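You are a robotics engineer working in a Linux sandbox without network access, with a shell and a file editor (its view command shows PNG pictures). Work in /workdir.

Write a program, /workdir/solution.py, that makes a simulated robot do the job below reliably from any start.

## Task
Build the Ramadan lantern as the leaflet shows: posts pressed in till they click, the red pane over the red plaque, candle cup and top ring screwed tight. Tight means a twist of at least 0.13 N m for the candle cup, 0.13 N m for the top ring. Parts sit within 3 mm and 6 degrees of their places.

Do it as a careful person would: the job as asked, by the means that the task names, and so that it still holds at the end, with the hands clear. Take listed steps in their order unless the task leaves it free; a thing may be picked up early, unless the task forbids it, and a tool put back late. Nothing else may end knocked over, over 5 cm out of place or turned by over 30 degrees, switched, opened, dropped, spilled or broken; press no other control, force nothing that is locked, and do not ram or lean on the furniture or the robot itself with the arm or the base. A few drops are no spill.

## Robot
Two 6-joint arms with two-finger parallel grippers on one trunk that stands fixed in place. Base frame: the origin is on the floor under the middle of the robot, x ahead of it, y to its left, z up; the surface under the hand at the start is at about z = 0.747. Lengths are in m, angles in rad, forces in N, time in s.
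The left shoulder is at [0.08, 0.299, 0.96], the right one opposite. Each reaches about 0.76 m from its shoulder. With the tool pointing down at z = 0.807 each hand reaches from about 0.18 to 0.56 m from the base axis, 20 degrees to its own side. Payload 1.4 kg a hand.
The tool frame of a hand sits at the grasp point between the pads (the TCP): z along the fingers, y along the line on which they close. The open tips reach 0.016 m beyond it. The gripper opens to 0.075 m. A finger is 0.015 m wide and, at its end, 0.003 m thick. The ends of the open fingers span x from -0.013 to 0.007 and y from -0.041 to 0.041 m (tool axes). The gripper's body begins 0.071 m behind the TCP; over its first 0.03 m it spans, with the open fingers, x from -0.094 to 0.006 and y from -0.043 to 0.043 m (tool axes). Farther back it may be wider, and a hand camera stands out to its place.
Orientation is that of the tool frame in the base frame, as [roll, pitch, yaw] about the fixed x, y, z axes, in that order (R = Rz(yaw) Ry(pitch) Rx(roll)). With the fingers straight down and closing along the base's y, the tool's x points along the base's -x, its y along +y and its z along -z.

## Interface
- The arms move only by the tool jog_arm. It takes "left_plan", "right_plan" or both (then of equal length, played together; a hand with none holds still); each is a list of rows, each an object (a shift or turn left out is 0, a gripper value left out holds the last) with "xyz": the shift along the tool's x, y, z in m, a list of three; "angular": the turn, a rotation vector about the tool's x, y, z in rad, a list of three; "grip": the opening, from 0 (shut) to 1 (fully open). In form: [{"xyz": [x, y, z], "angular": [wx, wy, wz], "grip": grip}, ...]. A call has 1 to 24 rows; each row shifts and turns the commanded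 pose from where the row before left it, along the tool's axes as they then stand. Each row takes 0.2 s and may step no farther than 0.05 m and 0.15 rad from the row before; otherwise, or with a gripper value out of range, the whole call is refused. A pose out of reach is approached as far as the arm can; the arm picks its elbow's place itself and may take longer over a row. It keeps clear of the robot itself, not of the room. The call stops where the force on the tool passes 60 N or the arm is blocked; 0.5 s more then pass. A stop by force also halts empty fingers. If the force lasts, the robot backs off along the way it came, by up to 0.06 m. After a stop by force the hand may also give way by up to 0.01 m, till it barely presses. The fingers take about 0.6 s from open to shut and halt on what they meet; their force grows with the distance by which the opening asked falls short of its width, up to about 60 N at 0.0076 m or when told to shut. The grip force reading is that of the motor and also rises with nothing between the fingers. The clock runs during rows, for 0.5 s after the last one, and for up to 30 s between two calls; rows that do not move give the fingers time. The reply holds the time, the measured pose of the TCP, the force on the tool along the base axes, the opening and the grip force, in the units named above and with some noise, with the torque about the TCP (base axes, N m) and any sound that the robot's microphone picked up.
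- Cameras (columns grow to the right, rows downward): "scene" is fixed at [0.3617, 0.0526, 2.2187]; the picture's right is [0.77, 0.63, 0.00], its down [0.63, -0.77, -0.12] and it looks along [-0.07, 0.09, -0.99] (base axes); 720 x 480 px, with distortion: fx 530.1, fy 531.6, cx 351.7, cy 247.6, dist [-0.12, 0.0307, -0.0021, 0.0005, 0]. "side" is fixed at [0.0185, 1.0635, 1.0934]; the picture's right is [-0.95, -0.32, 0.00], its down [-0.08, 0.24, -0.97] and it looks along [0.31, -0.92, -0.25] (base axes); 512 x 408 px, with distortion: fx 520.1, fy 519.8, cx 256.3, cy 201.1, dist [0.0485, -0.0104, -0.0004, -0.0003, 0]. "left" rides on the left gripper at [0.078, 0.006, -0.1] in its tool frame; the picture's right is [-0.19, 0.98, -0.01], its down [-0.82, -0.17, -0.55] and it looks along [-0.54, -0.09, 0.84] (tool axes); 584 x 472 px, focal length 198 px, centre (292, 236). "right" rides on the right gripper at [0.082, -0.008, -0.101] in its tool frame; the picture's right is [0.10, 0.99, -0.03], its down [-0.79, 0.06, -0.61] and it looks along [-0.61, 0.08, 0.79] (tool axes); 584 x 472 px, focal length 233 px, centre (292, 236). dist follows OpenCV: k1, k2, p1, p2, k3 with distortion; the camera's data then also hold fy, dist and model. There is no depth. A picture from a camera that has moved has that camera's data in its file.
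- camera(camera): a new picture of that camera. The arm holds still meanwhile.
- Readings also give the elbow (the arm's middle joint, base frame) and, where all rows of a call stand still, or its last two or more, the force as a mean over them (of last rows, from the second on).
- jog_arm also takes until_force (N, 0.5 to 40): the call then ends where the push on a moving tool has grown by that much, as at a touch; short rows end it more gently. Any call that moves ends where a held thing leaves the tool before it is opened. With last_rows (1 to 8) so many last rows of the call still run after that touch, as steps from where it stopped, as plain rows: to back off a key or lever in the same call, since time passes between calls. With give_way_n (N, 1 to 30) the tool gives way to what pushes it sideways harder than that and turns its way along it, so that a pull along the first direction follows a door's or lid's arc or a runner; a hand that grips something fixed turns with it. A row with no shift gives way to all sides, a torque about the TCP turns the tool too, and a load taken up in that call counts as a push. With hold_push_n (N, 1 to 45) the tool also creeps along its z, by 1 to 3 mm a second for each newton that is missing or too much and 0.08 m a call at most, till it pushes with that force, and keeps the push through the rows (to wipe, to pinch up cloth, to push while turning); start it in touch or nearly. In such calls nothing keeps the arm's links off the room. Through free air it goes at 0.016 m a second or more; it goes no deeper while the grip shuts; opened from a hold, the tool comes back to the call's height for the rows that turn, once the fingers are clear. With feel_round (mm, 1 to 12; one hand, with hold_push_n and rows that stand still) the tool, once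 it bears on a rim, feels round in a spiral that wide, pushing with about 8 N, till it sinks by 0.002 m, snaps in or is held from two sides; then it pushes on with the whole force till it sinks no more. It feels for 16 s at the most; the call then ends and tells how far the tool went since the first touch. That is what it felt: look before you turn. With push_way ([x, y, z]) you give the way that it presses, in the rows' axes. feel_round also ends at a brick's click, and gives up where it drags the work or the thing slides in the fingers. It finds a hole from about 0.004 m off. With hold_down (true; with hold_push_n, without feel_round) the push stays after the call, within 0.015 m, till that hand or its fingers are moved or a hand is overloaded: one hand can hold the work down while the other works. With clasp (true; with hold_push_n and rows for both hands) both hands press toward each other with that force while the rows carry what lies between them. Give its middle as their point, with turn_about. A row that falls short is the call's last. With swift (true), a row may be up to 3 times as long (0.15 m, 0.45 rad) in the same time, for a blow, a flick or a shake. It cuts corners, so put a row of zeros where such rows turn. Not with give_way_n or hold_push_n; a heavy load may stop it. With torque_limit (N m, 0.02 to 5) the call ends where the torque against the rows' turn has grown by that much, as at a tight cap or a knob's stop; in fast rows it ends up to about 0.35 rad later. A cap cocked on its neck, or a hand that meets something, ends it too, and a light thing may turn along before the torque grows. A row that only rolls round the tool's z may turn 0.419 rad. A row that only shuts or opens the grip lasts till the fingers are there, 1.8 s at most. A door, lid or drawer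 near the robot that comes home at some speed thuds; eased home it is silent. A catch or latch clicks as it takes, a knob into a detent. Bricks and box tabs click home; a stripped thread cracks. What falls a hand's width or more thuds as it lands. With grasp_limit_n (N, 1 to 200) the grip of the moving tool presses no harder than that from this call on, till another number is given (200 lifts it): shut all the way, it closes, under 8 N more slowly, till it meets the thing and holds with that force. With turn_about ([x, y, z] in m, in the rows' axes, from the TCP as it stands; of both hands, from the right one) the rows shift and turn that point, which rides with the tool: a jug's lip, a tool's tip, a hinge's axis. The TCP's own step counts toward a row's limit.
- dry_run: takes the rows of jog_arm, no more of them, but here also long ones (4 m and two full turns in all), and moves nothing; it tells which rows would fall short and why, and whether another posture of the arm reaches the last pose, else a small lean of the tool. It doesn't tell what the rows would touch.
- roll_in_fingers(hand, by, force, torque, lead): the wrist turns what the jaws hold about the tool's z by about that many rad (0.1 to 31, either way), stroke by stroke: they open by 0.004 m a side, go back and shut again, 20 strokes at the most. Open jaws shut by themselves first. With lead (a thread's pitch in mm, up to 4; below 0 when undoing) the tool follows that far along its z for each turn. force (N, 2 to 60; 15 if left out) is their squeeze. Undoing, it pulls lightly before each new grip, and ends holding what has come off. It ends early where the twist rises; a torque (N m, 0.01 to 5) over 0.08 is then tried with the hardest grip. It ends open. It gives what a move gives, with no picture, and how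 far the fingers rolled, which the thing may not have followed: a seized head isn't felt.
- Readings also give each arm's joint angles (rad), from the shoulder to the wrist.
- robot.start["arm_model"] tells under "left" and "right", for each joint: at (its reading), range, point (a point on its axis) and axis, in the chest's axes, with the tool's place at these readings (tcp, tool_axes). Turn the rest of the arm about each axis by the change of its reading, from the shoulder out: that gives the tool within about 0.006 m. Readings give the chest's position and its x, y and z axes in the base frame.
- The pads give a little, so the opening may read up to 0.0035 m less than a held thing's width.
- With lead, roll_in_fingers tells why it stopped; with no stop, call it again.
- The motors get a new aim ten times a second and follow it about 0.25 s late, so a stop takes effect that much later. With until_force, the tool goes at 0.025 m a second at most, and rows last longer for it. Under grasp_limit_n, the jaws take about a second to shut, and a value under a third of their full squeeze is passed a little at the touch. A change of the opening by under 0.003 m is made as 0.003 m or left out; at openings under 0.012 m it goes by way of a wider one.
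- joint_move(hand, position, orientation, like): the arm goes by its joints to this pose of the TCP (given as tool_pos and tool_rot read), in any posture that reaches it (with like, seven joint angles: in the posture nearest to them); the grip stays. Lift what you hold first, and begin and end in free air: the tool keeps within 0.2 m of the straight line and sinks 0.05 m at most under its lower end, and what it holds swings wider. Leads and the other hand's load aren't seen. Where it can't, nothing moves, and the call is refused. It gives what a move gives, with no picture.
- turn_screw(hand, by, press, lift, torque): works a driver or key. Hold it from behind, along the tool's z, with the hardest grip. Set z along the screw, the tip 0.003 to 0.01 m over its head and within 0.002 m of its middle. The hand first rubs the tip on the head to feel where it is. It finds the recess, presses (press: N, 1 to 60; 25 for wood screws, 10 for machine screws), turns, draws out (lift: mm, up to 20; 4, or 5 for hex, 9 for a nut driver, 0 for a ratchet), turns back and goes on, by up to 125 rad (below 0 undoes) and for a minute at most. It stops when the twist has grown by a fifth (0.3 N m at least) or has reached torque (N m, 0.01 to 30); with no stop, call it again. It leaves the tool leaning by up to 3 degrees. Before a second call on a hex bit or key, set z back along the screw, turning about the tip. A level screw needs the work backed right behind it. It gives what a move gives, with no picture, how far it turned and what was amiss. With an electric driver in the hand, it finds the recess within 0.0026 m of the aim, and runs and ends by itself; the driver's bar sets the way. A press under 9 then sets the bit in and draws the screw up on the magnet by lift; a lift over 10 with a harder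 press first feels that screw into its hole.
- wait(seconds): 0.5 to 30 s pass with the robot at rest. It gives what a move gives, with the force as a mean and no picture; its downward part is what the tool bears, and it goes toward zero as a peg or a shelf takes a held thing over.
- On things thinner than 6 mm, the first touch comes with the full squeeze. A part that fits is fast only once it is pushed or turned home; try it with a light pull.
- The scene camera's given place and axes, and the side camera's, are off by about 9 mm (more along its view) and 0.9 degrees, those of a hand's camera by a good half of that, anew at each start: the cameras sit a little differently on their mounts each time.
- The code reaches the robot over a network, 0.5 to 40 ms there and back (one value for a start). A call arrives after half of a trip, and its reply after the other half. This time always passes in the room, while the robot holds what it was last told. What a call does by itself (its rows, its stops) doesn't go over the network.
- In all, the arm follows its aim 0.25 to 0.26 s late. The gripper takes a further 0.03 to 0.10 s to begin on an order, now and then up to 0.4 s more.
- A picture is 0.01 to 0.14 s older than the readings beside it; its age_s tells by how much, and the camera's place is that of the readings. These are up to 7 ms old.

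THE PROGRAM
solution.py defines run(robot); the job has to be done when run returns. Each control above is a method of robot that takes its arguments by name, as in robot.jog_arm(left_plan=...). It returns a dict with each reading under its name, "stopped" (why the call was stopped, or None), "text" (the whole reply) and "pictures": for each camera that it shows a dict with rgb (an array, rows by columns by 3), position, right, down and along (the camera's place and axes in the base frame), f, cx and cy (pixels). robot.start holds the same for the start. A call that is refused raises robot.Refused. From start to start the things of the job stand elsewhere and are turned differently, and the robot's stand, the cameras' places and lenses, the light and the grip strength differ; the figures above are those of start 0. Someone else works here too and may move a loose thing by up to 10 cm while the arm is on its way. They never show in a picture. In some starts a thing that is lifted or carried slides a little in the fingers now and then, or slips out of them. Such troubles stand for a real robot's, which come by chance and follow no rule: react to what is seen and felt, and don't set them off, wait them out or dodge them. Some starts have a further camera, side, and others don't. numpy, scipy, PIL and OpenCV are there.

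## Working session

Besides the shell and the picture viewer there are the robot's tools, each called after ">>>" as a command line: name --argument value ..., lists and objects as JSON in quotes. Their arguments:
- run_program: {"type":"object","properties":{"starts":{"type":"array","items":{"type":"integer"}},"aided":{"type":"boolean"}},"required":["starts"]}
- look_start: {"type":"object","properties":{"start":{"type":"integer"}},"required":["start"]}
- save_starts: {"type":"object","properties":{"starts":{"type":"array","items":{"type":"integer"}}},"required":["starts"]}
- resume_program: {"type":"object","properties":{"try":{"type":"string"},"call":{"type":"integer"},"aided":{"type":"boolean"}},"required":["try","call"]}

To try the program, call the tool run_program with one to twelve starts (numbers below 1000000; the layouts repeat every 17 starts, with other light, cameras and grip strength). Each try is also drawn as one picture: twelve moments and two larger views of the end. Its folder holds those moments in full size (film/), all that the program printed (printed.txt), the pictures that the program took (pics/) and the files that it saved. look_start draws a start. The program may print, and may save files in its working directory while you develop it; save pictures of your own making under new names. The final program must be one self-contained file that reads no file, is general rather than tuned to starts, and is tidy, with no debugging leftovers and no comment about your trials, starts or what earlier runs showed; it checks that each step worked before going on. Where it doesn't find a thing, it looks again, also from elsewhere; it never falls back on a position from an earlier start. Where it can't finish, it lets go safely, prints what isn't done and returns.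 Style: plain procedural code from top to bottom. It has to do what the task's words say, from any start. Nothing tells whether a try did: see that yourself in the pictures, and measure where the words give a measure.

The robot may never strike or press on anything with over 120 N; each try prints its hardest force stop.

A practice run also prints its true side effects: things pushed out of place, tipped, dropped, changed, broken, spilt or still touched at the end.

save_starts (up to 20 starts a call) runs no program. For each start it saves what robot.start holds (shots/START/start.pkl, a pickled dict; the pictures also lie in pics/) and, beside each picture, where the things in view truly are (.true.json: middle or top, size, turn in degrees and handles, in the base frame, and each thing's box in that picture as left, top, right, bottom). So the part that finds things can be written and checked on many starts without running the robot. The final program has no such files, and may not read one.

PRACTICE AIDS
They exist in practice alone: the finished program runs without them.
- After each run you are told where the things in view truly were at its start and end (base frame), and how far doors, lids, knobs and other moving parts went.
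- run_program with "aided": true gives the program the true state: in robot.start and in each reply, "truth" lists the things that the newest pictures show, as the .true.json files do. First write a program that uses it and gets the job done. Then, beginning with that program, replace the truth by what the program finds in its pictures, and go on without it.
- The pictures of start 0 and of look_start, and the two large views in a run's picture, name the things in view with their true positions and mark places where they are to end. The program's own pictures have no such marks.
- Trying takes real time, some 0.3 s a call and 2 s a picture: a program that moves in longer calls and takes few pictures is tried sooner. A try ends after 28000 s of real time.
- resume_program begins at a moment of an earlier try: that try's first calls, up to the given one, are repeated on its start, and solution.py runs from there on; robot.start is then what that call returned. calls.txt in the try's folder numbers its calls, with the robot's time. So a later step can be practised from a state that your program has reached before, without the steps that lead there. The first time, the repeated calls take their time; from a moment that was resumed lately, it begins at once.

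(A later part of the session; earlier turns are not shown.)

```bash
cd /workdir && cat src/h_steps.py | head -330
```

```text
# ---------------------------------------------------------------- looking closer

# How a part or the lantern may have been shifted and turned on the table, and a load in the jaws.
PART_ASIDE = [(0, 0, 0), *circle(0.005, 0, 6), *circle(0.01, 0, 12), *circle(0.016, 0, 16)]
LANTERN_ASIDE = [(aside, 0) for aside in [*circle(0.006, 0, 5), 0.004 * UP, -0.004 * UP]]
LANTERN_ASIDE += [((0, 0, 0), -0.13 * k) for k in range(-1, 6)]
LANTERN_ASIDE += product(circle(0.013, 0, 8), (0, 0.15, -0.15, -0.3))
LOAD_ASIDE = ([pose(ry(0.045 * k)) for k in range(-9, 10)], [shift(0, 0, 0.003 * k) for k in range(-8, 6)],
              [shift(0.003 * k, 0, 0) for k in range(-4, 5)],
              [shift(0.0025 * k, 0, 0) @ pose(ry(0.04 * k)) for k in range(-4, 5)])
SEEN = 0.45   # the share of a thing's edges that has to be met


def look_around(hand, points, others, count, known=(), steep=0, floor=0.0):
    """Views of some points from sides as unlike each other, and some known ones, as the hand can find over a floor."""
    options, views, known = viewpoints(hand, points, others, solids_now(OTHER[hand]), floor), [], list(known)
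    if reading(hand, 'width') < 0.07:
        set_jaws(hand, OPEN)
    while options and len(views) < count:
        options.sort(key=lambda option: option[0] * abs(option[2][2]) ** steep
                     * min([1.5] + [norm(np.cross(option[2], way) * [1, 1, 3]) for way in known]))
        _, q, way = options.pop()
        if way_to(hand, q, 0 if views else 20):
            travel(hand, q, 2)
            views.append({**look(hand), 'slack': 1.0})
            known.append(way)
    require(views, f'the {hand} hand finds no place to look from')
    return views


def look_at(points, others, count, floor=0.0, steep=0):
    """Views of some points from the nearer of the empty hands."""
    _, hand = min((norm(points.mean(0) - foot(hand)), hand) for hand in HANDS if not ARM[hand]['load'])
    park(OTHER[hand])
    return look_around(hand, points, others, count, steep=steep, floor=floor)


def loose_parts():
    held = [arm['load'] for arm in ARM.values()]
    return [thing for thing in all_but(*WORLD['built'], *held) if thing['name'] in PARTS]


def fit_nearby(thing, views, asides, turn):
    """Fits a part that may have been shifted a little; returns how well its edges and its colour bear it out."""
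    before = thing['T']
    return fit_from([shift(*aside) @ before for aside in asides], [thing], views, (3, 3, 1, 0.3, 0.3, turn), (4, 3, 2),
                    bonus=lambda: contrast(thing, views) - 6 * norm((thing['T'] - before)[:3, 3]))


def look_closer(thing):
    """Fits a part to close views; tells whether it is about where it was thought to be. Notes which of its
    neighbours have gone."""
    views = look_at(skin(thing)[::3], all_but(thing), 3, skin(thing)[:, 2].max())
    before = thing['T']  # DEV
    fit_nearby(thing, views, PART_ASIDE, 6)
    for _ in range(2):
        score = settle(thing, views, hops=20)
    note('closer', thing['name'], score, (thing['T'] - before)[:3, 3] * 1000, np.degrees(rotvec((thing['T'] @ inv(before))[:3, :3])))  # DEV
    keep('closer' + thing['name'], views)  # DEV
    for other in loose_parts():
        plain = [view for view in views if share_seen(view, skin(other)[::3], all_but(other)) > 0.8]
        if other is not thing and plain and norm(middle(other) - middle(thing)) < 0.2:
            other['gone'] = fit([other], plain, (2, 2, 1, 0.3, 0.3, 2), (4, 3, 2))[0] < 0.3
            note('   gone', other['name'], level=1 if other['gone'] else 9)  # DEV
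    thing['gone'] = doubtful(thing['name'], score)
    return not thing['gone']


def locate(name):
    """Looks for a part where it was last seen, round that place, then all over the bench."""
    spots, views = list(apply(bench()[0], [(x, 0.25, 0) for x in (0.7, 0.45, 0.95, 0.2)])), []
    if name in THINGS:
        last = np.r_[middle(THINGS[name])[:2], WORLD['table']]
        spots = sorted([last, *spots], key=lambda spot: norm(spot - last))
        if look_closer(THINGS[name]):
            return THINGS[name]
    for spot in spots:
        views += look_at(spot + circle(0.14, 0.02), [], 6, WORLD['table'] + 0.135, steep=2)
        keep('search' + name, views)  # DEV
        if not find_parts([name], views, patch_around(spot, 0.21), fallen=True) and look_closer(THINGS[name]):
            return THINGS[name]
    require(False, f'the {name} is not to be seen')


def on_table(T):
    return pose(rz(bearing(T[:, 0])), [*T[:2, 3], WORLD['table']])


def find_lantern():
    """Finds the lantern anew, from over it, when it has been moved."""
    built, before = WORLD['built'], THINGS['plinth']['T']
    top = max(skin(thing)[:, 2].max() for thing in built)
    views = look_at(before[:3, 3] + circle(0.14, 0.02), [], 6, top, steep=1)
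    keep('lantern', views)  # DEV
    move_to(built, raised(before, -1))
    patch = patch_around(before[:3, 3], 0.21)
    places = places_by_body('plinth', [np.eye(3)], patch, colour_volume(views, 'brass', patch, LAYERS) ** 3)
    starts = [on_table(T) @ pose(rz(k * QUARTER)) for T in [before, *places] for k in range(4)]
    score = fit_from(starts, built, views[:3], (6, 6, 2, 0.3, 0.3, 15), (8, 6, 4, 3, 2),
                     bonus=lambda: 0.04 * (built[0]['T'][:3, 0] @ before[:3, 0] - 1))
    note('found lantern', score, (built[0]['T'] - before)[:3, 3] * 1000)  # DEV
    built[0]['gone'] = score < SEEN or not (turn_to_plaque(views) or built[0]['T'][:3, 0] @ before[:3, 0] > 0.9)
    if built[0]['gone']:
        move_to(built, before)
    require(not built[0]['gone'], 'the lantern or its plaque is not to be seen')


def register(views):
    """Fits the lantern to each view in turn, and moves the earlier views along with it."""
    plinth, built, first, scores = THINGS['plinth'], WORLD['built'], THINGS['plinth']['T'], []
    for n, view in enumerate(views):
        before, top = plinth['T'], middle(built[-1])
        starts = [before] + [on_table(before) @ pose(rz(turn), aside) for aside, turn in LANTERN_ASIDE]
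        scores.append(fit_from(starts, built, [view], (4, 4, 2, 0.4, 0.4, 3), enough=0.74,
                               bonus=lambda: np.interp(norm(middle(built[-1]) - top), [0.003, 0.013], [0, -0.15])))
        note('   lantern', view['hand'], WORLD['fits'], scores[n], (plinth['T'] - before)[:3, 3] * 1000, np.degrees(rotvec((plinth['T'] @ inv(before))[:3, :3])), level=2)  # DEV
        if scores[n] < SEEN:
            move_to(built, before)
            keep('nolantern', views)  # DEV
        for earlier in views[:n]:
            earlier['T'] = plinth['T'] @ inv(before) @ earlier['T']
        for hand in {earlier['hand'] for earlier in views[:n]} - {view['hand']}:
            ARM[hand]['amend'] = plinth['T'] @ inv(before) @ ARM[hand]['amend']
    plinth['gone'] = np.mean(scores) < SEEN
    if plinth['gone']:
        move_to(built, first)
    require(not plinth['gone'], 'the lantern is not where it was')
    return views


def pads_on(thing, T):
    """The frame between the pads of a tool, with its z along what they hold."""
    across = unit(np.cross(T[:3, 1], thing['T'][:3, 2]))
    return pose(np.column_stack([across, T[:3, 1], np.cross(across, T[:3, 1])]), apply(T, PAD * UP))


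def squared_up(thing, pads):
    """A long part's pose in the pads' frame, set flat and midway between them."""
    T = inv(pads) @ thing['T']
    turn = bearing(T[:, 0])
    return pose(rz(turn - wrap(turn, QUARTER)), T[:3, 3] * [1, 0, 1]) if thing['kind'] in LONG else T


def measure_load(hand, views, anew):
    """Measures how the load lies in the hand. Tries it nearer to the hand's camera and farther off, and, when
    measuring anew, each way in which it can move between the pads."""
    thing, T = ARM[hand]['load'], tool(hand)
    kind, outside = thing['kind'], skin(thing)
    before = thing['T']  # DEV
    spread = (2, 0.2, 2, 0.2, 3, 0.3) if kind in LONG else (2, 1.5, 2, 1.2, 3, 10)

    def moved():
        return norm(skin(thing) - outside).mean()

    def bonus():
        loose = distance([pads[:3, 3]], solids_of([thing]))[0] > 0.006
        return contrast(thing, views) / 2 * (kind != 'candle') - np.interp(moved(), [0.002, 0.006], [0, 0.04]) - loose

    pads = pads_on(thing, T)
    sight = unit(apply(inv(pads), thing['T'][:3, 3]) - apply(inv(pads) @ T, ARM[hand]['mount'][:3, 3]))
    for n, moves in enumerate([[shift(*0.003 * k * sight) for k in range(-2, 3)], *LOAD_ASIDE * 3 * anew]):
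        pads = pads_on(thing, T)
        if n <= len(LOAD_ASIDE) or moved() > 0.003:
            starts = [pads @ move @ squared_up(thing, pads) for move in moves]
            score = fit_from(starts, [thing], views, spread, (3.5, 2, 1.5), pads, bonus=bonus)
    slid = inv(before) @ thing['T']  # DEV
    note('   held', int(anew), score, slid[:3, 3] * 1000, np.degrees(rotvec(slid[:3, :3])), level=2)  # DEV
    keep('measure', views)  # DEV
    require(score > 0.35, f"the {thing['name']} can't be made out in the hand")
    thing['hold'] = inv(T) @ thing['T']
    require(moved() < 0.012, f"the {thing['name']} has slid in the jaws")


def measure(hand, anew=False):
    """Measures with both cameras where the lantern stands and how the load lies in the hand."""
    measure_load(hand, register([look(OTHER[hand]), look(hand)]), anew)


def on_plinth(seats):
    return [THINGS['plinth']['T'] @ seat for seat in seats]


def misfit(thing, seat):
    """Where a part's foot is, seen from its seat."""
    return (inv(THINGS['plinth']['T'] @ seat) @ thing['T'])[:3, 3]


# ---------------------------------------------------------------- taking and passing

def rise(hand, height, way=UP):
    """Draws the tool away in a straight line, as far as the arm allows."""
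    T = ARM[hand]['goal']
    while height > 0 and joints_for(hand, shift(*0.005 * way) @ T, 0.01) is not None:
        T, height = shift(*0.005 * way) @ T, height - 0.005
    if T is not ARM[hand]['goal']:
        glide(hand, T)


def way_out(hand, T, thing, way):
    """How far the open jaws have to go from a pose to be clear of a part."""
    jaws, own, back = apply(T, gripper(hand, 0)['skin']), solids_of([thing]), APPROACH
    while (distance(jaws + back * way, own).min() < 0.01
           and joints_for(hand, shift(*(back + 0.005) * way) @ T) is not None):
        back += 0.005
    return back


def close_on(thing, option, way):
    """Comes to a part against a way, looks at it once more unless the other hand holds it, and grips it."""
    hand, T = option['hand'], thing['T'] @ option['at']
    set_jaws(hand, option['opening'])
    back = way_out(hand, T, thing, way)
    WORLD['missed'].append(T)
    travel(hand, joints_for(hand, shift(*back * way) @ T, 0.01), 2)
    if not holder():
        views = [look(hand)]
        before = thing['T']  # DEV
        score = fit_nearby(thing, views, PART_ASIDE[:7], 1)
        note('pregrasp', score, contrast(thing, views), (thing['T'] - before)[:3, 3] * 1000)  # DEV
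        keep('pregrasp', views)  # DEV
        require(score > 0.66 - 0.1 * len(WORLD['missed']), f"the {thing['name']} is no longer there")
        T = thing['T'] @ option['at']
    home_in(hand, shift(*(back - 0.007) * way) @ T, 1.5 * MM)
    home_in(hand, shift(*0.005 * way) @ T, 0.8 * MM)
    glide(hand, T, 0.003)
    set_jaws(hand, 0, 30 if thing['kind'] == 'candle' else 200)
    brief(hand, 'gripped', option['width'])  # DEV
    width, aside = reading(hand, 'width'), (inv(tool(hand)) @ T)[:3, 3] * [1, 0, 1]
    require(width > 0.001 and abs(width + 0.0008 - option['width']) < 0.004, f"the {thing['name']} isn't in the jaws")
    WORLD['missed'].clear()
    thing.update(hold=shift(*aside) @ option['hold'], width=width, fast=False)
    ARM[OTHER[hand]]['load'], ARM[hand]['load'] = None, thing


def let_go(hand, thing, way=UP):
    """Opens the jaws, wide where they have to pass the ring's loop, and draws them off a part."""
    ARM[hand]['load'] = None
    wide = thing['kind'] == 'ring' and thing['T'][2, 2] > 0.7
    set_jaws(hand, STROKE_OPENING if wide else reading(hand, 'width') + 0.012)
    rise(hand, way_out(hand, tool(hand), thing, way), way)


def hand_over(giver, option, T):
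    """Holds the load out at a pose, where the other hand looks at it and takes it."""
    thing, taker = ARM[giver]['load'], option['hand']
    note('handover', giver, apply(option['at'], PAD * UP) * 1000, option['at'][:3, 2])  # DEV
    park(taker)
    travel(giver, joints_for(giver, T), 2)
    measure_load(giver, look_around(taker, skin(thing)[::3], all_but(thing), 3), anew=True)
    close_on(thing, option, -(thing['T'] @ option['at'])[:3, 2])
    let_go(giver, thing, -tool(giver)[:3, 2])
    park(giver)


def put_down(hand, T):
    """Lets go of the load with the tool at a pose."""
    note('putdown', T[:3, 3], T[:3, 2])  # DEV
    park(OTHER[hand])
    travel(hand, joints_for(hand, raised(T, APPROACH)))
    home_in(hand, raised(T, 0.006), MM)
    glide(hand, T, 0.002, still=1)
    let_go(hand, ARM[hand]['load'])


def holder():
    """The hand that holds a part, or None."""
    return next((hand for hand in HANDS if ARM[hand]['load']), None)


def regrip(seats):
    """Passes the load to the other hand, or sets it down another way round, if it can't be put in as it is held.
    Tells whether it did."""
    hand = holder()
    thing = ARM[hand]['load']
    cost = place_option(thing['kind'], hand, thing['hold'], seats, obstacles(all_but(thing)))[0]
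    if cost < HAND_OVER:
        return False
    meeting = hand_over_option(thing, hand, seats, cost == np.inf) if thing['kind'] in LONG else None
    if meeting:
        hand_over(hand, *meeting)
        return True
    better, T = (np.inf, None) if thing['kind'] == 'pane' else resting_option(thing, hand, seats)
    if better < cost:
        put_down(hand, T)
    return better < cost


# ---------------------------------------------------------------- placing

def bring(hand, seats):
    """Carries the load over the handiest of some seats, turned as suits the hand, and sets the other camera on it."""
    thing = ARM[hand]['load']
    park(OTHER[hand])
    cost, T = place_option(thing['kind'], hand, thing['hold'], seats, room_for(hand))
    require(cost < np.inf, f"the {thing['name']} can't be put in with this grip")
    travel(hand, joints_for(hand, raised(T @ inv(thing['hold']), DEPTH[thing['kind']] * WORLD['mm'] + 0.02)))
    points = apply(thing['T'], np.vstack([square(0.01, 0.01), square(0.01, -0.015), square(0.03, -0.01)]))
    own = unit(points.mean(0) - (tool(hand) @ ARM[hand]['mount'])[:3, 3])
    look_around(OTHER[hand], points, all_but(thing), 1, [own])
    return inv(THINGS['plinth']['T']) @ T


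def over(hand, seat, height):
    """The tool's pose that holds the load at a height over its seat."""
    return THINGS['plinth']['T'] @ raised(seat, height) @ inv(ARM[hand]['load']['hold'])


def start_in(hand, seat):
    """Sets the load into the mouth of its seat."""
    thing = ARM[hand]['load']
    mouth = DEPTH[thing['kind']] * WORLD['mm']
    measure(hand, anew=True)
    home_in(hand, over(hand, seat, mouth + 0.005), MM)
    for tries in range(6):
        measure(hand, anew=tries == 2)
        note('   at', misfit(thing, seat) * 1000 - [0, 0, mouth * 1000])  # DEV
        aside = shift(*rz(2.4 * tries)[:, 0] * 0.5 * MM * np.sqrt(tries)) @ seat
        home_in(hand, over(hand, aside, mouth + 0.002))
        glide(hand, over(hand, aside, mouth - 0.0055), MM, still=1)
        brief(hand, '   tap', misfit(thing, seat) * 1000 - [0, 0, mouth * 1000])  # DEV
        measure(hand)
        note('   seen', misfit(thing, seat) * 1000 - [0, 0, mouth * 1000])  # DEV
        if norm(misfit(thing, seat)[:2]) < min(0.003, mouth - 0.002 - misfit(thing, seat)[2]):
            return
        glide(hand, over(hand, seat, mouth + 0.004))
    require(False, f"the {thing['name']} doesn't go in")
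```

```bash
cd /workdir && sed -n 330,610p src/h_steps.py
```

```text
def push_home(hand, seat):
    """Lowers the load to the bottom of its seat; a post is pressed till it clicks."""
    thing = ARM[hand]['load']
    for height in misfit(thing, seat)[2] * np.array([0.92, 0.8, 0.55, 0.25, 0] if thing['kind'] == 'pane' else [0]):
        glide(hand, over(hand, seat, height), 0.003)
        brief(hand, '   down', misfit(thing, seat) * 1000)  # DEV
        require(misfit(thing, seat)[2] < height + 0.005, f"the {thing['name']} sticks")
    if thing['kind'] == 'post':
        for force in (6, 11, 17, 24, 32, 40, 48):
            if not thing['fast']:
                glide(hand, over(hand, seat, 0), force=force, still=1)
                brief(hand, '   press', force)  # DEV
        glide(hand, over(hand, seat, 0))
        require(thing['fast'], f"the {thing['name']} doesn't click")


def seen_in_seat(thing, seat, views):
    """Whether some views show a part in its seat. If so, and if it has clicked where it should, it counts as
    part of the lantern from now on."""
    before, nut = thing['T'], thing['kind'] in SCREWED
    register(views)
    starts = on_plinth([seat @ pose(rz(k * np.pi / 6), 0.004 * UP) for k in range(6)] if nut else [seat])
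    if thing['kind'] == 'pane':
        score = fit_from(starts, [thing], views, (0.1, 0.4, 3, 0.1, 0.1, 0.3), (4, 3, 2, 1.5))
    else:
        score = fit_from([before, *starts], [thing], views, (2, 2, 4, 1.5, 1.5, 6))
    score += max(contrast(thing, views), 0)
    off = inv(*on_plinth([seat])) @ thing['T']
    note('seated', thing['name'], score, off[:3, 3] * 1000, np.degrees(rotvec(off[:3, :3])))  # DEV
    keep('seated' + thing['name'], views)  # DEV
    sits = norm(off[:2, 3]) < 0.004 and off[2, 3] < (0.0075 if nut else 0.003) and off[2, 2] > np.cos(0.1)
    if score < 0.56 or not sits or thing['kind'] == 'post' and not thing['fast']:
        thing['T'] = before if score < 0.56 else thing['T']
        return False
    thing['T'] = THINGS['plinth']['T'] @ seat @ (pose(rz(bearing(off[:, 0])), off[2, 3] * UP) if nut else pose())
    WORLD['built'].append(thing)
    return True


def left_in_seat(thing, seats):
    """Looks from all sides whether a part that left the hand near one of some seats sits in it."""
    for seat, T in zip(seats, on_plinth(seats)):
        if 'hold' in thing and norm((T - thing['T'])[:2, 3]) < 0.025:
            return seen_in_seat(thing, seat, look_at(skin({**thing, 'T': T})[::3], all_but(thing), 3))
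    return False


def pick_up(name, seats):
    """Finds a part and takes it in the grasp that suits some seats best."""
    thing = locate(name)
    for other in loose_parts():
        if other.get('gone'):
            locate(other['name'])
    cost, option = transfer(thing['kind'], pick_options(thing), seats, obstacles(all_but(thing)))
    require(cost < np.inf, f'no hand can take the {name}')
    note('option', cost, option['hand'], np.degrees(np.arccos(-option['at'][2, 2])), apply(option['at'], PAD * UP) / WORLD['mm'])  # DEV
    hand = option['hand']
    park(OTHER[hand])
    close_on(thing, option, UP)
    glide(hand, raised(ARM[hand]['goal'], 0.025), 0.004)
    rise(hand, 0.1)


def put_on(name):
    """Takes a part and puts it into its seat."""
    seats = seats_for(name)
    if not holder() and name in THINGS and left_in_seat(THINGS[name], seats):
        return
    for _ in range(4):
        if not holder():
            pick_up(name, on_plinth(seats))
        if not regrip(on_plinth(seats)):
            break
    hand, thing = holder(), THINGS[name]
    require(hand, f'no good grip on the {name} is found')
    seat = bring(hand, on_plinth(seats))
    checkpoint('over' + name, (hand, seat))  # DEV
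    start_in(hand, seat)
    if name in SCREWED:
        thing['fast'] = True
        twist(hand, middle(thing), FIRST_TURN, 3)
        glide(hand, ARM[hand]['goal'])
    else:
        push_home(hand, seat)
    let_go(hand, thing)
    require(seen_in_seat(thing, seat, [look(OTHER[hand]), look(hand)]), f"the {name} doesn't seem to sit right")
    tell(thing['kind'], name, 'plinth')  # DEV


# ---------------------------------------------------------------- screwing

def is_tight(twists):
    """Whether the last steps' twists, beyond what it takes to run a nut down, are well over the 0.13 N m asked."""
    return sum(twists[-2:]) / 2 > 0.25 or sum(twists[-20:]) / 20 > 0.18


def grip_point(thing):
    return apply(thing['T'], (GRIPS['cup'][0][0] if thing['kind'] == 'cup' else LOOP_MIDDLE + 2) * WORLD['mm'] * UP)


def reach_for(hand, thing, heading, tilt):
    """Brings the open jaws round the cup or the ring on the lantern."""
    park(OTHER[hand])
    set_jaws(hand, STROKE_OPENING)
    travel(hand, joints_for(hand, raised(grasp(grip_point(thing), heading, tilt), APPROACH), 0.01))
    register([look(hand)])
    glide(hand, raised(grasp(grip_point(thing), heading, tilt), APPROACH - 0.005))
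    glide(hand, grasp(grip_point(thing), heading, tilt), 0.008)


def get_hold(hand, thing, heading, tilt):
    """Grips the cup or the ring on its stud. The jaws turn the ring's loop flat or crosswise to them."""
    views = register([look(hand)])
    before = thing['T']  # DEV
    score = fit([thing], views, (0.01, 0.01, 1, 0.01, 0.01, 5), frame=thing['T'])[0]
    note('   on stud', score, misfit(thing, seat_of(thing['name'])) * 1000, np.degrees(rotvec((thing['T'] @ inv(before))[:3, :3])))  # DEV
    keep('stud', views)  # DEV
    tell(thing['name'], 'plinth')  # DEV
    home_in(hand, grasp(grip_point(thing), heading, tilt), 0.8 * MM)
    set_jaws(hand, 0)
    require(score > 0.2 and reading(hand, 'width') > 0.002, f"the {thing['name']} isn't in the jaws")
    thing['T'] = thing['T'] @ pose(rz(heading + QUARTER * (reading(hand, 'width') > 0.02) - bearing(thing['T'][:, 0])))


def stroke(hand, thing, angle, torques, snug=False):
    """Turns a nut by up to an angle, in short steps once it is snug. A push keeps the plinth from turning along.
    Returns how far it was turned and whether it is tight."""
    turned, excess, push = 0, [0], 22
    while turned < angle - 0.01 and not is_tight(excess):
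        free = excess[-1] < 0.08 and not snug
        step, push = min(0.37 if free else 0.05, angle - turned), min(push + 2 * (not free), 38)
        twist(hand, grip_point(thing), step, 10 if free else push)
        thing['T'], turned = thing['T'] @ pose(rz(-step)), turned + step
        torques.append(reading(hand, 'wrist_torque')[2])
        excess.append(torques[-1] - min(np.median(torques + [0.05] * 20), 0.1))
    note('stroke', hand, angle, torques[1 - len(excess):], reading(hand, 'width'), reading(hand, 'force'))  # DEV
    twist(hand, grip_point(thing), -0.1 * excess[-1])
    return turned - 0.1 * excess[-1], is_tight(excess)


def screw_tight(name):
    """Turns the cup or the ring, stroke by stroke, till it is tight, and checks that it has come down. The ring goes
    by half turns where the arm allows, since the pads hold it best flat on its loop."""
    thing, torques = THINGS[name], []
    room = obstacles(all_but(thing))
    (worth, tilt, first, last), hand = max((stroke_option(hand, grip_point(thing), room), hand) for hand in HANDS)
    note('strokes', hand, worth, tilt)  # DEV
    require(worth > 0, f'no hand can turn the {name}')
    heading, period = (first + last) / 2, np.pi if first - last > np.pi else QUARTER
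    reach_for(hand, thing, heading, tilt)
    for _ in range(30):
        start = first - (first - bearing(thing['T'][:, 0])) % period * (name == 'ring')
        twist(hand, grip_point(thing), heading - start)
        get_hold(hand, thing, start, tilt)
        turned, tight = stroke(hand, thing, start - last, torques)
        heading = start - turned
        set_jaws(hand, STROKE_OPENING)
        if tight:
            twist(hand, grip_point(thing), heading - (first + last) / 2)
            rise(hand, 0.04)
            fit([thing], register([look(hand)]), (0.01, 0.01, 1, 0.01, 0.01, 5), frame=thing['T'])
            tell(name, 'plinth', 'roof')  # DEV
            note('down by', misfit(thing, seat_of(name)) * 1000)  # DEV
            require(misfit(thing, seat_of(name))[2] < 0.0035, f'the {name} jams before it is down')
            return
    require(False, f"the {name} doesn't get tight")


def move_plinth():
    """Carries the plinth by its cup, just over the table, to where the hands reach it well. Turns it clockwise
    only, and feels whether the cup is still tight."""
    plinth, cup, spot = THINGS['plinth'], THINGS['cup'], building_spot()
    room, ways = obstacles(all_but(plinth, cup)), []
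    for hand, tilt, turn in product(HANDS, (0.25, 0, 0.5, 0.75), np.linspace(-1.8, 1.8, 13)):
        heading = bearing(middle(cup) - foot(hand)) + turn
        at = inv(plinth['T']) @ grasp(grip_point(cup), heading, tilt)
        cost = sum(cost_of(hand, T @ at, (0, APPROACH), STROKE_OPENING, room)
                   for T in (plinth['T'], spot, spot @ pose(rz(-FIRST_TURN))))
        ways.append((cost + (tilt - 0.25) ** 2 + 0.02 * turn ** 2, hand, heading, tilt))
    cost, hand, heading, tilt = min(ways)
    note('slide', cost, hand, (spot - plinth['T'])[:3, 3] * 1000, rotvec((spot @ inv(plinth['T']))[:3, :3]))  # DEV
    if cost < np.inf:
        reach_for(hand, cup, heading, tilt)
        get_hold(hand, cup, heading, tilt)
        at = inv(plinth['T']) @ ARM[hand]['goal']
        for T in (raised(plinth['T'], 0.008), raised(spot, 0.008), spot):
            glide(hand, T @ at, 0.006)
            move_to(WORLD['built'], on_table(tool(hand) @ inv(at)))
            brief(hand, 'carried', off_goal(hand) * 1000)  # DEV
        _, tight = stroke(hand, cup, FIRST_TURN, [], snug=True)
        let_go(hand, cup)
        register([look(hand)])
        tell('cup', 'plinth')  # DEV
        require(tight, 'the cup has come loose')


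# ---------------------------------------------------------------- the job

def back_off():
    """Lifts the hands clear; they let go of all but a loose load."""
    for hand in sorted(HANDS, key=lambda hand: bool(ARM[hand]['load'])):
        load, fingers = ARM[hand]['load'], apply(tool(hand), [PAD * UP])
        nearest = min(THINGS.values(), key=lambda thing: distance(fingers, solids_of([thing]))[0], default=None)
        if load and not load['fast']:
            rise(hand, max(skin(thing)[:, 2].max() for thing in WORLD['built']) + 0.03 - skin(load)[:, 2].min())
        elif nearest and distance(fingers, solids_of([nearest]))[0] < 0.025:
            let_go(hand, nearest, -tool(hand)[:3, 2] if nearest is ARM[OTHER[hand]]['load'] else UP)


def persist(step, *arguments, tries=8):
    """Does a step, and begins it anew if something goes wrong; tells whether it got done."""
    for _ in range(tries):
        try:
            back_off()
            if WORLD['built'] and THINGS['plinth'].get('gone'):
                find_lantern()
            step(*arguments)
            return True
        except (RuntimeError, ValueError, WORLD['robot'].Refused) as trouble:
            print(f'Trouble: {trouble}.')
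            WORLD['troubles'] += 1
            checkpoint(f"trouble{DEV['calls']}")  # DEV
    return False


def leave():
    """Sets down what a hand still holds, and takes the hands away."""
    if holder():
        cost, T = resting_option(ARM[holder()]['load'], holder())
        require(cost < np.inf, 'there is no place to set the load down')
        put_down(holder(), T)
    for hand in HANDS:
        park(hand)


def mount(name):
    """Puts a part on, unless it is seen to sit already, and screws it tight if it is a nut."""
    WORLD['built'] = [thing for thing in WORLD['built'] if thing['name'] != name]
    put_on(name)
    if name in SCREWED:
        screw_tight(name)


def remoteness(name):
    return min(norm(middle(THINGS[name]) - foot(hand)) for hand in HANDS) if name in THINGS else np.inf


def build():
    """Puts the parts on in the leaflet's order; returns those that it couldn't."""
    for name in PARTS:
        if WORLD.get('done'): break  # DEV
        if name not in THINGS or THINGS[name]['gone']:
            persist(locate, name, tries=1)
    names = ['cup', 'candle', *sorted(POSTS, key=remoteness), *WORLD['panes'], 'roof', 'ring']
    for n, name in enumerate(names):
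        if name in WORLD.setdefault('done', []): continue  # DEV
        done = persist(mount, name)
        if done and name == 'cup':
            done = persist(move_plinth, tries=2) or persist(mount, name)
        if not done:
            return names[n:]
        WORLD['done'].append(name)  # DEV
        checkpoint(name)  # DEV
    return []


def run(robot):
    wake(robot)
    undone = build() if persist(survey, []) else ['whole lantern']
    persist(leave)
    print('Not done: the ' + ', '.join(undone) + '.' if undone else 'The lantern is built.')
```

```bash
cd /workdir && cat src/e_finding.py
```

```text
# ---------------------------------------------------------------- finding things by colour and shape

CELL = 0.003
PANE_COLOURS = ('red', 'green', 'blue', 'yellow')
POSTS = ('post 1', 'post 2', 'post 3', 'post 4')
PARTS = ('roof', *POSTS, *PANE_COLOURS, 'candle', 'cup', 'ring')
LAYERS = np.arange(27) * 2 * CELL
# How each kind can rest on a level top; all but the ring are laid out upright.
RESTS = {kind: [np.eye(3), rx(QUARTER)] for kind in ('post', 'pane', 'candle')}
RESTS.update(plinth=[np.eye(3)], roof=[np.eye(3), rx(2.18)], cup=[np.eye(3), rx(1.1), rx(QUARTER), rx(np.pi)],
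             ring=[rx(1.81), rx(1.45) @ rz(0.6), rx(1.45) @ rz(-0.6), np.eye(3)])


def learn_greys(views):
    """Each camera's colour cast, from its own grey fingers."""
    for hand in HANDS:
        own = [view for view in views if view['hand'] == hand]
        fingers = cv2.erode(1 - beside_gripper(own[0], 1), np.ones((25, 25), np.uint8)) > 0
        grey = np.median([np.median(view['rgb'][fingers], axis=0) / np.median(view['rgb'][fingers]) for view in own], 0)
        ARM[hand]['grey'] = (grey / grey.mean()).astype(np.float32)


def likeness(view, colour, rgb):
    """How much some pixels of a view look like a colour, from 0 to 1."""
    r, g, b = np.log(rgb / ARM[view['hand']]['grey'] + 6).transpose(2, 0, 1)
    if colour == 'red':
        value = np.minimum(r - g - 0.45, 2.5 * (r - g) - (r - b)) / 0.5
    elif colour == 'green':
        value = (g - np.maximum(r, b + 0.1)) / 0.3
    elif colour == 'blue':
        value = (b - g - 0.3) / 0.4
    elif colour == 'white':
        value = np.exp(np.minimum(r, b)) / 200
    else:
        value = np.minimum(r - b - 0.45, 4 * (0.66 * (r - b) - r + g)) / 0.9
    return np.clip(value, 0, 1)


def tint_at(view, colour, points):
    return likeness(view, colour, sample(view['rgb'], project(view, points)[None])).mean()


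def seen_on(plane, size, cell, view, picture):
    """A picture as it falls on a plane; rows run along the plane's x, columns along its y."""
    P = (inv(view['T']) @ plane)[:3, [1, 0, 3]] * [cell, cell, 1]
    H = np.array([[view['f'], 0, CENTRE[0]], [0, view['f'], CENTRE[1]], [0, 0, 1]]) @ P
    flat = cv2.warpPerspective(picture, H, (size[1], size[0]), flags=cv2.INTER_LINEAR | cv2.WARP_INVERSE_MAP)
    flat[H[2, 0] * np.arange(size[1]) + H[2, 1] * np.arange(size[0])[:, None] + H[2, 2] < 0.02] = 0
    return flat


def trust_in(view, level):
    """How much each pixel counts: the hand not at all; on a level plane the near ones most, the leaflet not."""
    weight = beside_gripper(view, 4).astype(np.float32)
    if level:
        eye, way = view['T'][:3, 3], rays(view, np.indices((59, 73))[::-1].reshape(2, -1).T * 8 + 3.5)
        nearness = np.exp(-0.7 * (norm(way[:, :2]) / np.maximum(-way[:, 2], 0.01)) ** 2)
        nearness[hidden(eye + 2 * way, eye, np.vstack([solids_of([THINGS['leaflet']]), view['hands']]))] = 0
        weight *= cv2.resize(nearness.reshape(59, 73).astype(np.float32), SIZE)
    return weight


def below(view, plane, size, cell):
    """The first and last cells of the part of a grid that lies near a view."""
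    return np.clip((apply(inv(plane), view['T'][:3, 3])[:2] + [[-0.5], [0.5]]) / cell, 0, size).astype(int)


def mosaic(views, picture_of, planes, size, cell=CELL):
    """The mean of the views' pictures on some planes."""
    total = np.zeros((len(planes), *size, np.atleast_3d(picture_of(views[0])).shape[2] + 1), np.float32)
    for view in views:
        low, high = below(view, planes[0], size, cell)
        if np.all(high > low):
            weight = trust_in(view, planes[0][2, 2] > 0.9)
            weighted = np.dstack([np.atleast_3d(picture_of(view)) * weight[..., None], weight]).astype(np.float32)
            for plane, part in zip(planes, total[:, low[0]:high[0], low[1]:high[1]]):
                part += seen_on(plane @ shift(*low * cell, 0), high - low, cell, view, weighted)
    return total[..., :-1] / (total[..., -1:] + 0.02)


def bench():
    """The strip of the table in front of the leaflet, as a patch: its corner's pose and its size in cells."""
    corner = THINGS['leaflet']['T'] @ shift(-0.6, -0.42, 0)
    return raised(corner, WORLD['table'] - corner[2, 3]), np.array([400, 170])


def patch_around(point, reach):
    return shift(point[0] - reach, point[1] - reach, WORLD['table']), np.full(2, int(2 * reach / CELL))


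def colour_volume(views, colour, patch, heights):
    planes = [raised(patch[0], height) for height in heights]
    return mosaic(views, lambda view: np.sqrt(likeness(view, colour, view['rgb'])), planes, patch[1])[..., 0]


def level_edges(views, patch, height):
    """The level edges at a height, as complex numbers: twice the angle of the edge's normal, and as their
    length how well the views agree on it."""
    plane, size = patch[0] @ shift(-CELL / 4, -CELL / 4, height), patch[1]
    total, count = np.zeros(2 * size, np.complex64), np.full(2 * size, 0.3, np.float32)
    for view in views:
        low, high = below(view, plane, 2 * size, CELL / 2)
        if np.all(high > low + 2):
            flat, weight = (seen_on(plane @ shift(*low * CELL / 2, 0), high - low, CELL / 2, view, picture)
                            for picture in (np.sqrt(view['rgb'] + np.float32(4)), np.sqrt(trust_in(view, True))))
            twice = sum(np.moveaxis((cv2.Sobel(flat, -1, 0, 1) + 1j * cv2.Sobel(flat, -1, 1, 0)) ** 2, 2, 0))
            weight = cv2.erode(weight, np.ones((5, 5), np.uint8))
            total[low[0]:high[0], low[1]:high[1]] += weight * twice / (np.abs(twice) + 4)
            count[low[0]:high[0], low[1]:high[1]] += weight
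    return (total / count).reshape(size[0], 2, size[1], 2).mean((1, 3))


def resting(kind, R):
    """The pose of a part that is turned by R and rests on a level top, with its middle over the origin."""
    thing = {'kind': kind, 'T': pose(R)}
    return pose(R, [*-middle(thing)[:2], -skin(thing)[:, 2].min()])


def best_cells(values, count):
    return np.column_stack(np.unravel_index(np.argsort(-values.ravel())[:count], values.shape))


def look_up(grid, cells, offsets):
    strides = np.array(grid.strides) // grid.itemsize
    return grid.ravel().take((cells @ strides[-2:])[:, None] + offsets.round().astype(int) @ strides, mode='clip')


def best_places(kind, patch, cells, poses, scores):
    """The poses that score best, each at a place of its own that no known thing takes up."""
    taken, left, places = solids_of(THINGS.values()), np.max(scores, axis=0), []
    while left.max() > 0 and len(places) < 4:
        i = left.argmax()
        rest = poses[np.argmax([row[i] for row in scores])]
        thing = {'kind': kind, 'T': patch[0] @ shift(*cells[i] * CELL, 0) @ rest}
        left[norm(cells - cells[i]) * CELL < 0.018] = 0
        if (distance([middle(thing) + 0.01 * UP], taken)[0] > 0.008
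                and (distance(skin(thing), taken) < -0.002).mean() < 0.04
                and distance([middle(thing)], WORLD['furniture'])[0] > -0.004):
            places.append(thing['T'])
    return places


def places_by_body(kind, rests, patch, volume):
    """Where a part would be full of its colour and the space round it not."""
    poses, scores, cells, root = [], [], None, np.sqrt(volume)
    for R in rests:
        rest = {'kind': kind, 'T': resting(kind, R)}
        cloud = np.random.default_rng(0).uniform(skin(rest).min(0) - 0.02, skin(rest).max(0) + 0.02, (30000, 3))
        cloud = cloud[cloud[:, 2] > 0.12 * skin(rest)[:, 2].max()]
        gap = distance(cloud, solids_of([rest]))
        inside, around = cloud[(gap < 0) & (gap > -0.008)][:90], cloud[(gap > 0.006) & (gap < 0.016)][:130]
        if cells is None:
            layer = volume[int((inside[:, 2].mean() + 0.009) / (2 * CELL))]
            width = 2 * int(np.ptp(inside[:, :2], axis=0).min() / CELL / 2) + 1
            cells = best_cells(cv2.blur(layer, (width, width)) - cv2.blur(layer, (2 * width + 5, 2 * width + 5)), 4000)
        turns = np.arange(24) * np.pi / 12 if R[2, 2] < 0.9 else np.arange(9 if SYMMETRY[kind] else 1) * np.pi / 18
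        for T in [pose(rz(turn), height * UP) for turn in turns for height in (0, BOARD * WORLD['mm'])]:
            fill, halo = (look_up(root, cells, apply(T, p)[:, [2, 0, 1]] / CELL / [2, 1, 1]) for p in (inside, around))
            scores.append(fill.mean(1) - np.square(np.square(halo)).mean(1) ** 0.25)
            poses.append(T @ rest['T'])
    return best_places(kind, patch, cells, poses, scores)


def places_by_rim(name, views, patch, edges_at):
    """Where level edges and the colour at them look like a standing pane's or candle's top, or the ring's loop."""
    kind, mm = kind_of(name), WORLD['mm']
    if kind == 'ring':
        marks, heights = np.vstack([hoop(LOOP + k * WIRE, 0) for k in (-1, 0, 1)]), np.array([7, 13, 19]) * mm
        hanging = pose(rx(QUARTER)) @ shift(0, 0, -LOOP_MIDDLE * mm)
    else:
        marks = edge([-PANE_HALF, 0, 0], [PANE_HALF, 0, 0], 3) if kind == 'pane' else hoop(11, 0)
        heights = np.add([0, BOARD], PANE_TOP if kind == 'pane' else CANDLE_TOP) * mm
        hanging = shift(0, 0, -heights[0])
    width, inward, power = {'pane': (3, 0.7, 1), 'candle': (9, 0.7, 2), 'ring': (13, 1, 1)}[kind]
    tints = colour_volume(views, colour_of(name), patch, heights - 3 * mm)
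    layers, poses, scores = list(zip(heights, map(edges_at, heights), tints)), [], []
    cells = best_cells(sum(cv2.blur(np.abs(edges) * tint ** 2, (width, width)) for _, edges, tint in layers),
                       5000 if kind == 'pane' else 30000)
    for height, edges, tint in layers:
        for turn in np.arange(48 if kind == 'pane' else 1) * np.pi / 48:
            offsets, along = (marks[:, :3] @ rz(turn).T)[:, :2] * mm / CELL, marks[:, 3:] @ rz(turn).T
            met = (-look_up(edges, cells, offsets) * (along[:, 0] - 1j * along[:, 1]) ** 2).real.mean(1)
            scores.append(met * look_up(tint, cells, inward * offsets).mean(1) ** power)
            poses.append(pose(rz(turn), height * UP) @ hanging)
    return best_places(kind, patch, cells, poses, scores)


def colour_of(name):
    return {'candle': 'white'}.get(name, name if name in PANE_COLOURS else 'brass')


def kind_of(name):
    return 'pane' if name in PANE_COLOURS else name.split()[0]


def contrast(thing, views, most=0.3):
    """How much more of its colour a thing shows than what is seen just beside it."""
    own, sums = solids_of([thing]), np.zeros((2, 2))
    for view in views:
        eye, pixels = view['T'][:3, 3], project(view, skin(thing))
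        low, high = np.clip([pixels.min(0) - 6, pixels.max(0) + 6], 0, SIZE - 1)
        pixels = np.random.default_rng(0).uniform(low, high, (400, 2))
        near, far = (eye + rays(view, pixels) * (norm(middle(thing) - eye) + more) for more in (0, 0.15))
        free = ~hidden(near, eye, in_the_way(view, all_but(thing)))
        looks = likeness(view, colour_of(thing['name']), sample(view['rgb'], pixels[None], cv2.INTER_LINEAR))[0]
        beside = hidden(far, eye, own, -6 * MM) & ~hidden(far, eye, own, -1.5 * MM)
        sums += [(looks[free & part].sum(), (free & part).sum()) for part in (hidden(far, eye, own), beside)]
    return min(np.subtract(*sums[:, 0] / (sums[:, 1] + 5)), most)


def gleam(view):
    """How much brassier or brighter each pixel is than its surroundings."""
    looks = np.dstack([255 * likeness(view, 'brass', view['rgb']), view['rgb']]).astype(np.uint8)
    more = looks.astype(np.float32) - cv2.medianBlur(looks, 61)
    shine = cv2.morphologyEx(np.maximum(more[..., 1], 0), cv2.MORPH_TOPHAT, np.ones((7, 7), np.uint8))
    return cv2.GaussianBlur(np.clip(np.maximum(more[..., 0] / 255, shine / 80), 0, 0.6), (0, 0), 1.0)


def likeliest_rings(thing, views):
    """By random trial, the poses near a rough one in which the ring covers the most brass and the least else.
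    It can't lie with its loop on edge."""
    rng, mm, T = np.random.default_rng(0), WORLD['mm'], thing['T']
    balls = np.vstack([circle(LOOP, 0, 20) @ rx(QUARTER) + LOOP_MIDDLE * UP, *(circle(8, z, 8) for z in (2.8, 9))]) * mm
    maps = [gleam(view) - 0.15 for view in views]
    pivots = apply(T, LOOP_MIDDLE * mm * UP), middle(thing)
    poses = np.array([about(pivot, rz(k * np.pi / 10)) @ T for pivot in pivots for k in range(20)])
    for spread in 0.82 ** np.arange(12):
        moves = np.tile(np.eye(4), (800, 1, 1))
        moves[:, :3, :3] = Rotation.from_rotvec(rng.normal(0, spread, (800, 3)) * [0.15, 0.15, 0.4]).as_matrix()
        moves[:, :3, 3] = rng.normal(0, 0.003 * spread, (800, 3)) + 0.02 * (UP - moves[:, :3, 2])
        poses = poses[np.arange(800) % 40] @ moves
        worth = -99.0 * (np.abs(poses[:, 2, 0]) > 0.72)
        cloud = balls @ poses[:, :3, :3].transpose(0, 2, 1) + poses[:, None, :3, 3]
        for view, looks in zip(views, maps):
            pixels = project(view, cloud)
            flat = (pixels @ [1, 1j] * norm(view['T'][:3, 3] - T[:3, 3]) / view['f']).astype(np.complex64)
            crowding = np.maximum(1 - np.abs(flat[:, None] - flat[:, :, None]) / 0.007, 0).sum(1)
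            worth += (sample(looks, pixels, cv2.INTER_LINEAR) / crowding).sum(1)
        poses = poses[np.argsort(-worth)[:40]]
    return poses[::6]


def likely_poses(thing):
    """A rough pose and those that it is easily mistaken for."""
    T, kind = thing['T'], thing['kind']
    if T[2, 2] < 0.9:
        return [raised(about(middle(thing), rotmat(turn * T[:3, 1])) @ T @ shift(0, 0, along * MM), height * MM)
                for turn, along, height in product((0, np.pi), (0, -6, 6), (0, 8))]
    levels = [T] + [raised(T, WORLD['table'] + height - T[2, 3]) for height in (0, BOARD * MM)]
    moves = [shift(x * MM, 0, 0) for x in (0, -7, 7)] if kind == 'pane' else [pose(rz(k * np.pi / 8)) for k in range(4)]
    return [level @ move for level in levels for move in moves] if kind in ('post', 'pane') else [T]


def find_peg(post, views):
    """Turns a lying post's pose end for end if it is beyond the other end of its shaft that the views show brass."""
    peg = np.vstack([square(2, 3), square(2, 6)]) * WORLD['mm']
    ends = [post['T'] @ about((PEG + POST_TOP) / 2 * WORLD['mm'] * UP, rx(turn)) for turn in (0, np.pi)]
    post['T'] = max(ends, key=lambda T: sum(np.sqrt(tint_at(view, 'brass', apply(T, peg))) for view in views))


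def share_sunk(thing):
    """How much of a thing would be within the furniture or the leaflet, whose white is the candle's."""
    solids = np.vstack([WORLD['furniture'], solids_of([THINGS['leaflet']])])
    return (distance(skin(thing) + 0.008 * UP, solids) < -0.002).mean()


def settle(thing, views, hops=0):
    """Fits a thing that is known only roughly; returns how well its edges and its colour bear the result out."""
    views, kind, spread, reaches = best_views(thing, views, 8), thing['kind'], (5, 5, 3, 0.3, 0.3, 12), (4, 3, 2)
    if kind == 'ring':
        spread, reaches = (1.5, 1.5, 1.5, 6, 6, 6), (2.5, 2)
    elif kind == 'roof' or thing['T'][2, 2] < 0.9:
        spread, hops = (6, 6, 6, 6, 6, 10), 3 * hops
    starts = likeliest_rings(thing, views[:5]) if kind == 'ring' else likely_poses(thing)
    fit_from(starts, [thing], views[:5], spread, (8, 6, 4, 3, 2) if kind in ('plinth', 'roof') else reaches, hops=hops,
             bonus=lambda: contrast(thing, views, 1) / 2 if hops and kind != 'candle' else 0)
    if kind == 'post' and thing['T'][2, 2] < 0.9:
        find_peg(thing, views)
    score = fit([thing], views, spread, (2, 2, 1.5))[0] + contrast(thing, views)
    return score - 2 * share_sunk(thing) if kind == 'candle' else score


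def doubtful(name, score):
    """Whether a fit's score is one that another thing, such as a wooden holder, could get too."""
    return score < (0.62 if name == 'candle' else 0.75)


def search(name, views, places):
    """Tries a part at some places in turn, and notes the one where it fits best."""
    best = 0.58
    for tries, T in enumerate(places):
        thing = {'name': name, 'kind': kind_of(name), 'T': T}
        score = settle(thing, views)
        note('   try', name, middle(thing) * 1000, score, contrast(thing, best_views(thing, views, 8)), level=2)  # DEV
        thing['score'] = score  # DEV
        if score > best:
            best, THINGS[name] = score, {**thing, 'gone': doubtful(name, score)}
        if name in THINGS and not doubtful(name, best - 0.15 + 0.025 * tries) or tries > 10:
            break


def find_parts(names, views, patch, fallen=False):
    """Looks for some parts on a patch of the table; returns the names of those that it misses."""
    volume = cache(lambda colour: colour_volume(views, colour, patch, LAYERS) ** 3)
    edges_at = cache(lambda height: level_edges(views, patch, height))
    for name in names:
        THINGS.pop(name, None)
        kind, colour, places = kind_of(name), colour_of(name), []
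        rests = [[R] for R in RESTS[kind]] if fallen else [RESTS[kind][:3 if kind == 'ring' else 1]]
        if colour == 'brass' or fallen:
            places += [places_by_body(kind, some, patch, volume(colour)) for some in rests]
        if kind in ('pane', 'candle', 'ring'):
            places.append(places_by_rim(name, views, patch, edges_at))
        search(name, views, [T for row in zip_longest(*places) for T in row if T is not None])
    return [name for name in names if name not in THINGS]


def find_leaflet(views, points):
    """Finds the leaning plane that holds most features, and the page from how they spread in it."""
    points, best = points[(points[:, 2] > WORLD['table'] - 0.04) & (norm(points[:, :2]) < 1.1)], (0, None, None)
    for turn in np.radians(np.arange(-170, -10, 0.5)):
        R = rz(turn) @ rx(QUARTER - PAGE_LEAN)
        depth = points @ R[:, 2]
        close = np.exp(-((depth - depth[:, None]) / 0.004) ** 2)
        if close.sum(1).max() > best[0]:
            best = (close.sum(1).max(), R, points[close[close.sum(1).argmax()] > 0.3])
    _, R, printed = best
    printed = printed[np.all(np.abs((printed - np.median(printed, 0)) @ R) < [0.3, 0.22, 1], axis=1)]
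    normal = np.linalg.svd(printed - printed.mean(0))[2][2]
    R = rotmat(np.cross(R[:, 2], normal) * np.sign(R[:, 2] @ normal)) @ R
    low, high = np.percentile(printed @ R, [2, 98], axis=0)
    page = pose(R, R @ ((low + high) / 2 - [0, PAGE_HEIGHT * MM / 2, 0]))
    leaflet = THINGS['leaflet'] = {'name': 'leaflet', 'kind': 'leaflet', 'T': page @ pose(rx(PAGE_LEAN - QUARTER))}
    views = best_views(leaflet, views, 10)
    for step, reaches in ((0.015, (8, 5, 3)), (0.006, (5, 4, 3, 2))):
        starts = [shift(*R @ [x, y, 0]) @ leaflet['T'] for x, y in product((-step, 0, step), repeat=2)]
        fit_from(starts, [leaflet], views[:6], (10, 10, 1, 0.2, 0.2, 2), reaches, page)
    return fit([leaflet], views, (4, 4, 2, 0.5, 0.5, 1), frame=page)[0] > 0.4


def read_leaflet(views):
    """The panes' colours in the order back, left, right, front, from the leaflet's fifth and sixth picture."""
    leaflet = THINGS['leaflet']
    page, views = leaflet['T'] @ pose(rx(QUARTER - PAGE_LEAN)), best_views(leaflet, views, 6)
    patches = [page @ shift(x * MM, y * MM, 0) for x, y in ((165, 208), (141, 204), (-154, 66), (-90, 225))]
    colours = np.median(mosaic(views, lambda view: view['rgb'], patches, np.array([12, 18]), MM), axis=(1, 2))
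    r, g, b = np.log((colours[:3] + 6) / (colours[3] + 6)).T
    looks = {'green': g - (r + b) / 2, 'blue': b - g, 'yellow': r - (g + b) / 2}
    note('leaflet', looks, level=2)  # DEV
    return (*max(permutations(looks), key=lambda order: sum(looks[c][i] for i, c in enumerate(order))), 'red')


def level_on(thing, views):
    """Turns the frame so that a thing stands level in it, and takes the table's height from its foot."""
    motion = about(thing['T'][:3, 3], rotmat(np.cross(thing['T'][:3, 2], UP)))
    for holder, key in [(arm, 'base') for arm in ARM.values()] + [(other, 'T') for other in THINGS.values()]:
        holder[key] = motion @ holder[key]
    place_views(views)
    WORLD['table'] = thing['T'][2, 3]


def find_plinth(views):
    """Finds the plinth, trying several sizes, and takes the size of all parts from it."""
    tried = []
    for scale in (0.94, 0.98, 1.02):
        make_shapes(scale)
        if not find_parts(['plinth'], views, bench()):
            plinth = THINGS['plinth']
            for _ in range(3):
                score, growth = fit([plinth], best_views(plinth, views, 16), (4, 4, 4, 0.3, 0.3, 3), growth=0.03)
                make_shapes(WORLD['mm'] / MM * (1 + growth))
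            tried.append((score, WORLD['mm'] / MM, plinth))
    if tried:
        note('plinth', [(round(a, 2), round(b, 3)) for a, b, _ in tried], level=2)  # DEV
        _, scale, THINGS['plinth'] = max(tried, key=lambda row: row[0])
        THINGS['plinth']['score'] = _  # DEV
        make_shapes(scale)
    return bool(tried)


def find_blocks(views, height, size, slack, count):
    """Finds the level rectangles of about a size that stand on the bench, such as the boards; returns their solids."""
    corner, cells = bench()[0] @ shift(-0.18, -0.03, 0), bench()[1] + [120, 40]
    edges, found, blocks = level_edges(views, (corner, cells), height), [], []
    half, leeway = (np.array(size) / 2 / CELL).round().astype(int), int(slack / CELL)
    for turn in np.radians(np.arange(-30, 30.1, 0.75)):
        T = about(np.r_[cells / 2, 0], rz(turn))
        along = cv2.warpAffine((edges * np.exp(-2j * turn)).real, T[[1, 0]][:, [1, 0, 3]], cells[::-1],
                               flags=cv2.INTER_LINEAR | cv2.WARP_INVERSE_MAP)
        lines = [cv2.blur(along, (2 * half[1] - 9, 1)), cv2.blur(-along, (1, 2 * half[0] - 9))]
        near = [np.sqrt(np.maximum(maximum_filter1d(lines[k], 2 * leeway + 1, k), 0)) for k in (0, 1)]
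        score = sum(np.roll(near[k], side * half[k], k) for k in (0, 1) for side in (-1, 1)) / 4
        for cell in best_cells(score * (score == maximum_filter1d(score.max(1), 150)[:, None]), count):
            steps = [cell[k] + side * half[k] + np.arange(-leeway, leeway + 1) for k in (0, 1) for side in (-1, 1)]
            cuts = [lines[0][:, cell[1]]] * 2 + [lines[1][cell[0]]] * 2
            sides = [step[cut.take(step, mode='clip').argmax()] for step, cut in zip(steps, cuts)]
            found.append((score[tuple(cell)], apply(corner, apply(T, block(*sides, -9, height / CELL)) * CELL)))
    for score, corners in sorted(found, key=lambda pair: -pair[0]):
        if score > 0.48 and len(blocks) < count and all(norm(corners.mean(0) - b.mean(0)) > 0.3 for b in blocks):
            note('block', score, corners.mean(0), level=2)  # DEV
            blocks.append(corners)
    return blocks


def turn_to_plaque(views):
    """Turns the plinth's frame so that the red plaque lies on its -y side; tells whether one side is clearly red."""
    plinth, mm, reds = THINGS['plinth'], WORLD['mm'], []
    for k in range(4):
        spots = apply(plinth['T'] @ pose(rz(k * QUARTER)), np.linspace([-18, -66, 14], [18, -66, 14], 9) * mm)
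        seen = [tint_at(view, 'red', spots) for view in views if share_seen(view, spots, THINGS.values()) > 0.8]
        reds.append(sum(seen) / (len(seen) + 1))
    move_to(WORLD['built'], plinth['T'] @ pose(rz(np.argmax(reds) * QUARTER)))
    note('plaque', np.array(reds))  # DEV
    return max(reds) > 0.1 + 1.5 * sorted(reds)[2]
```

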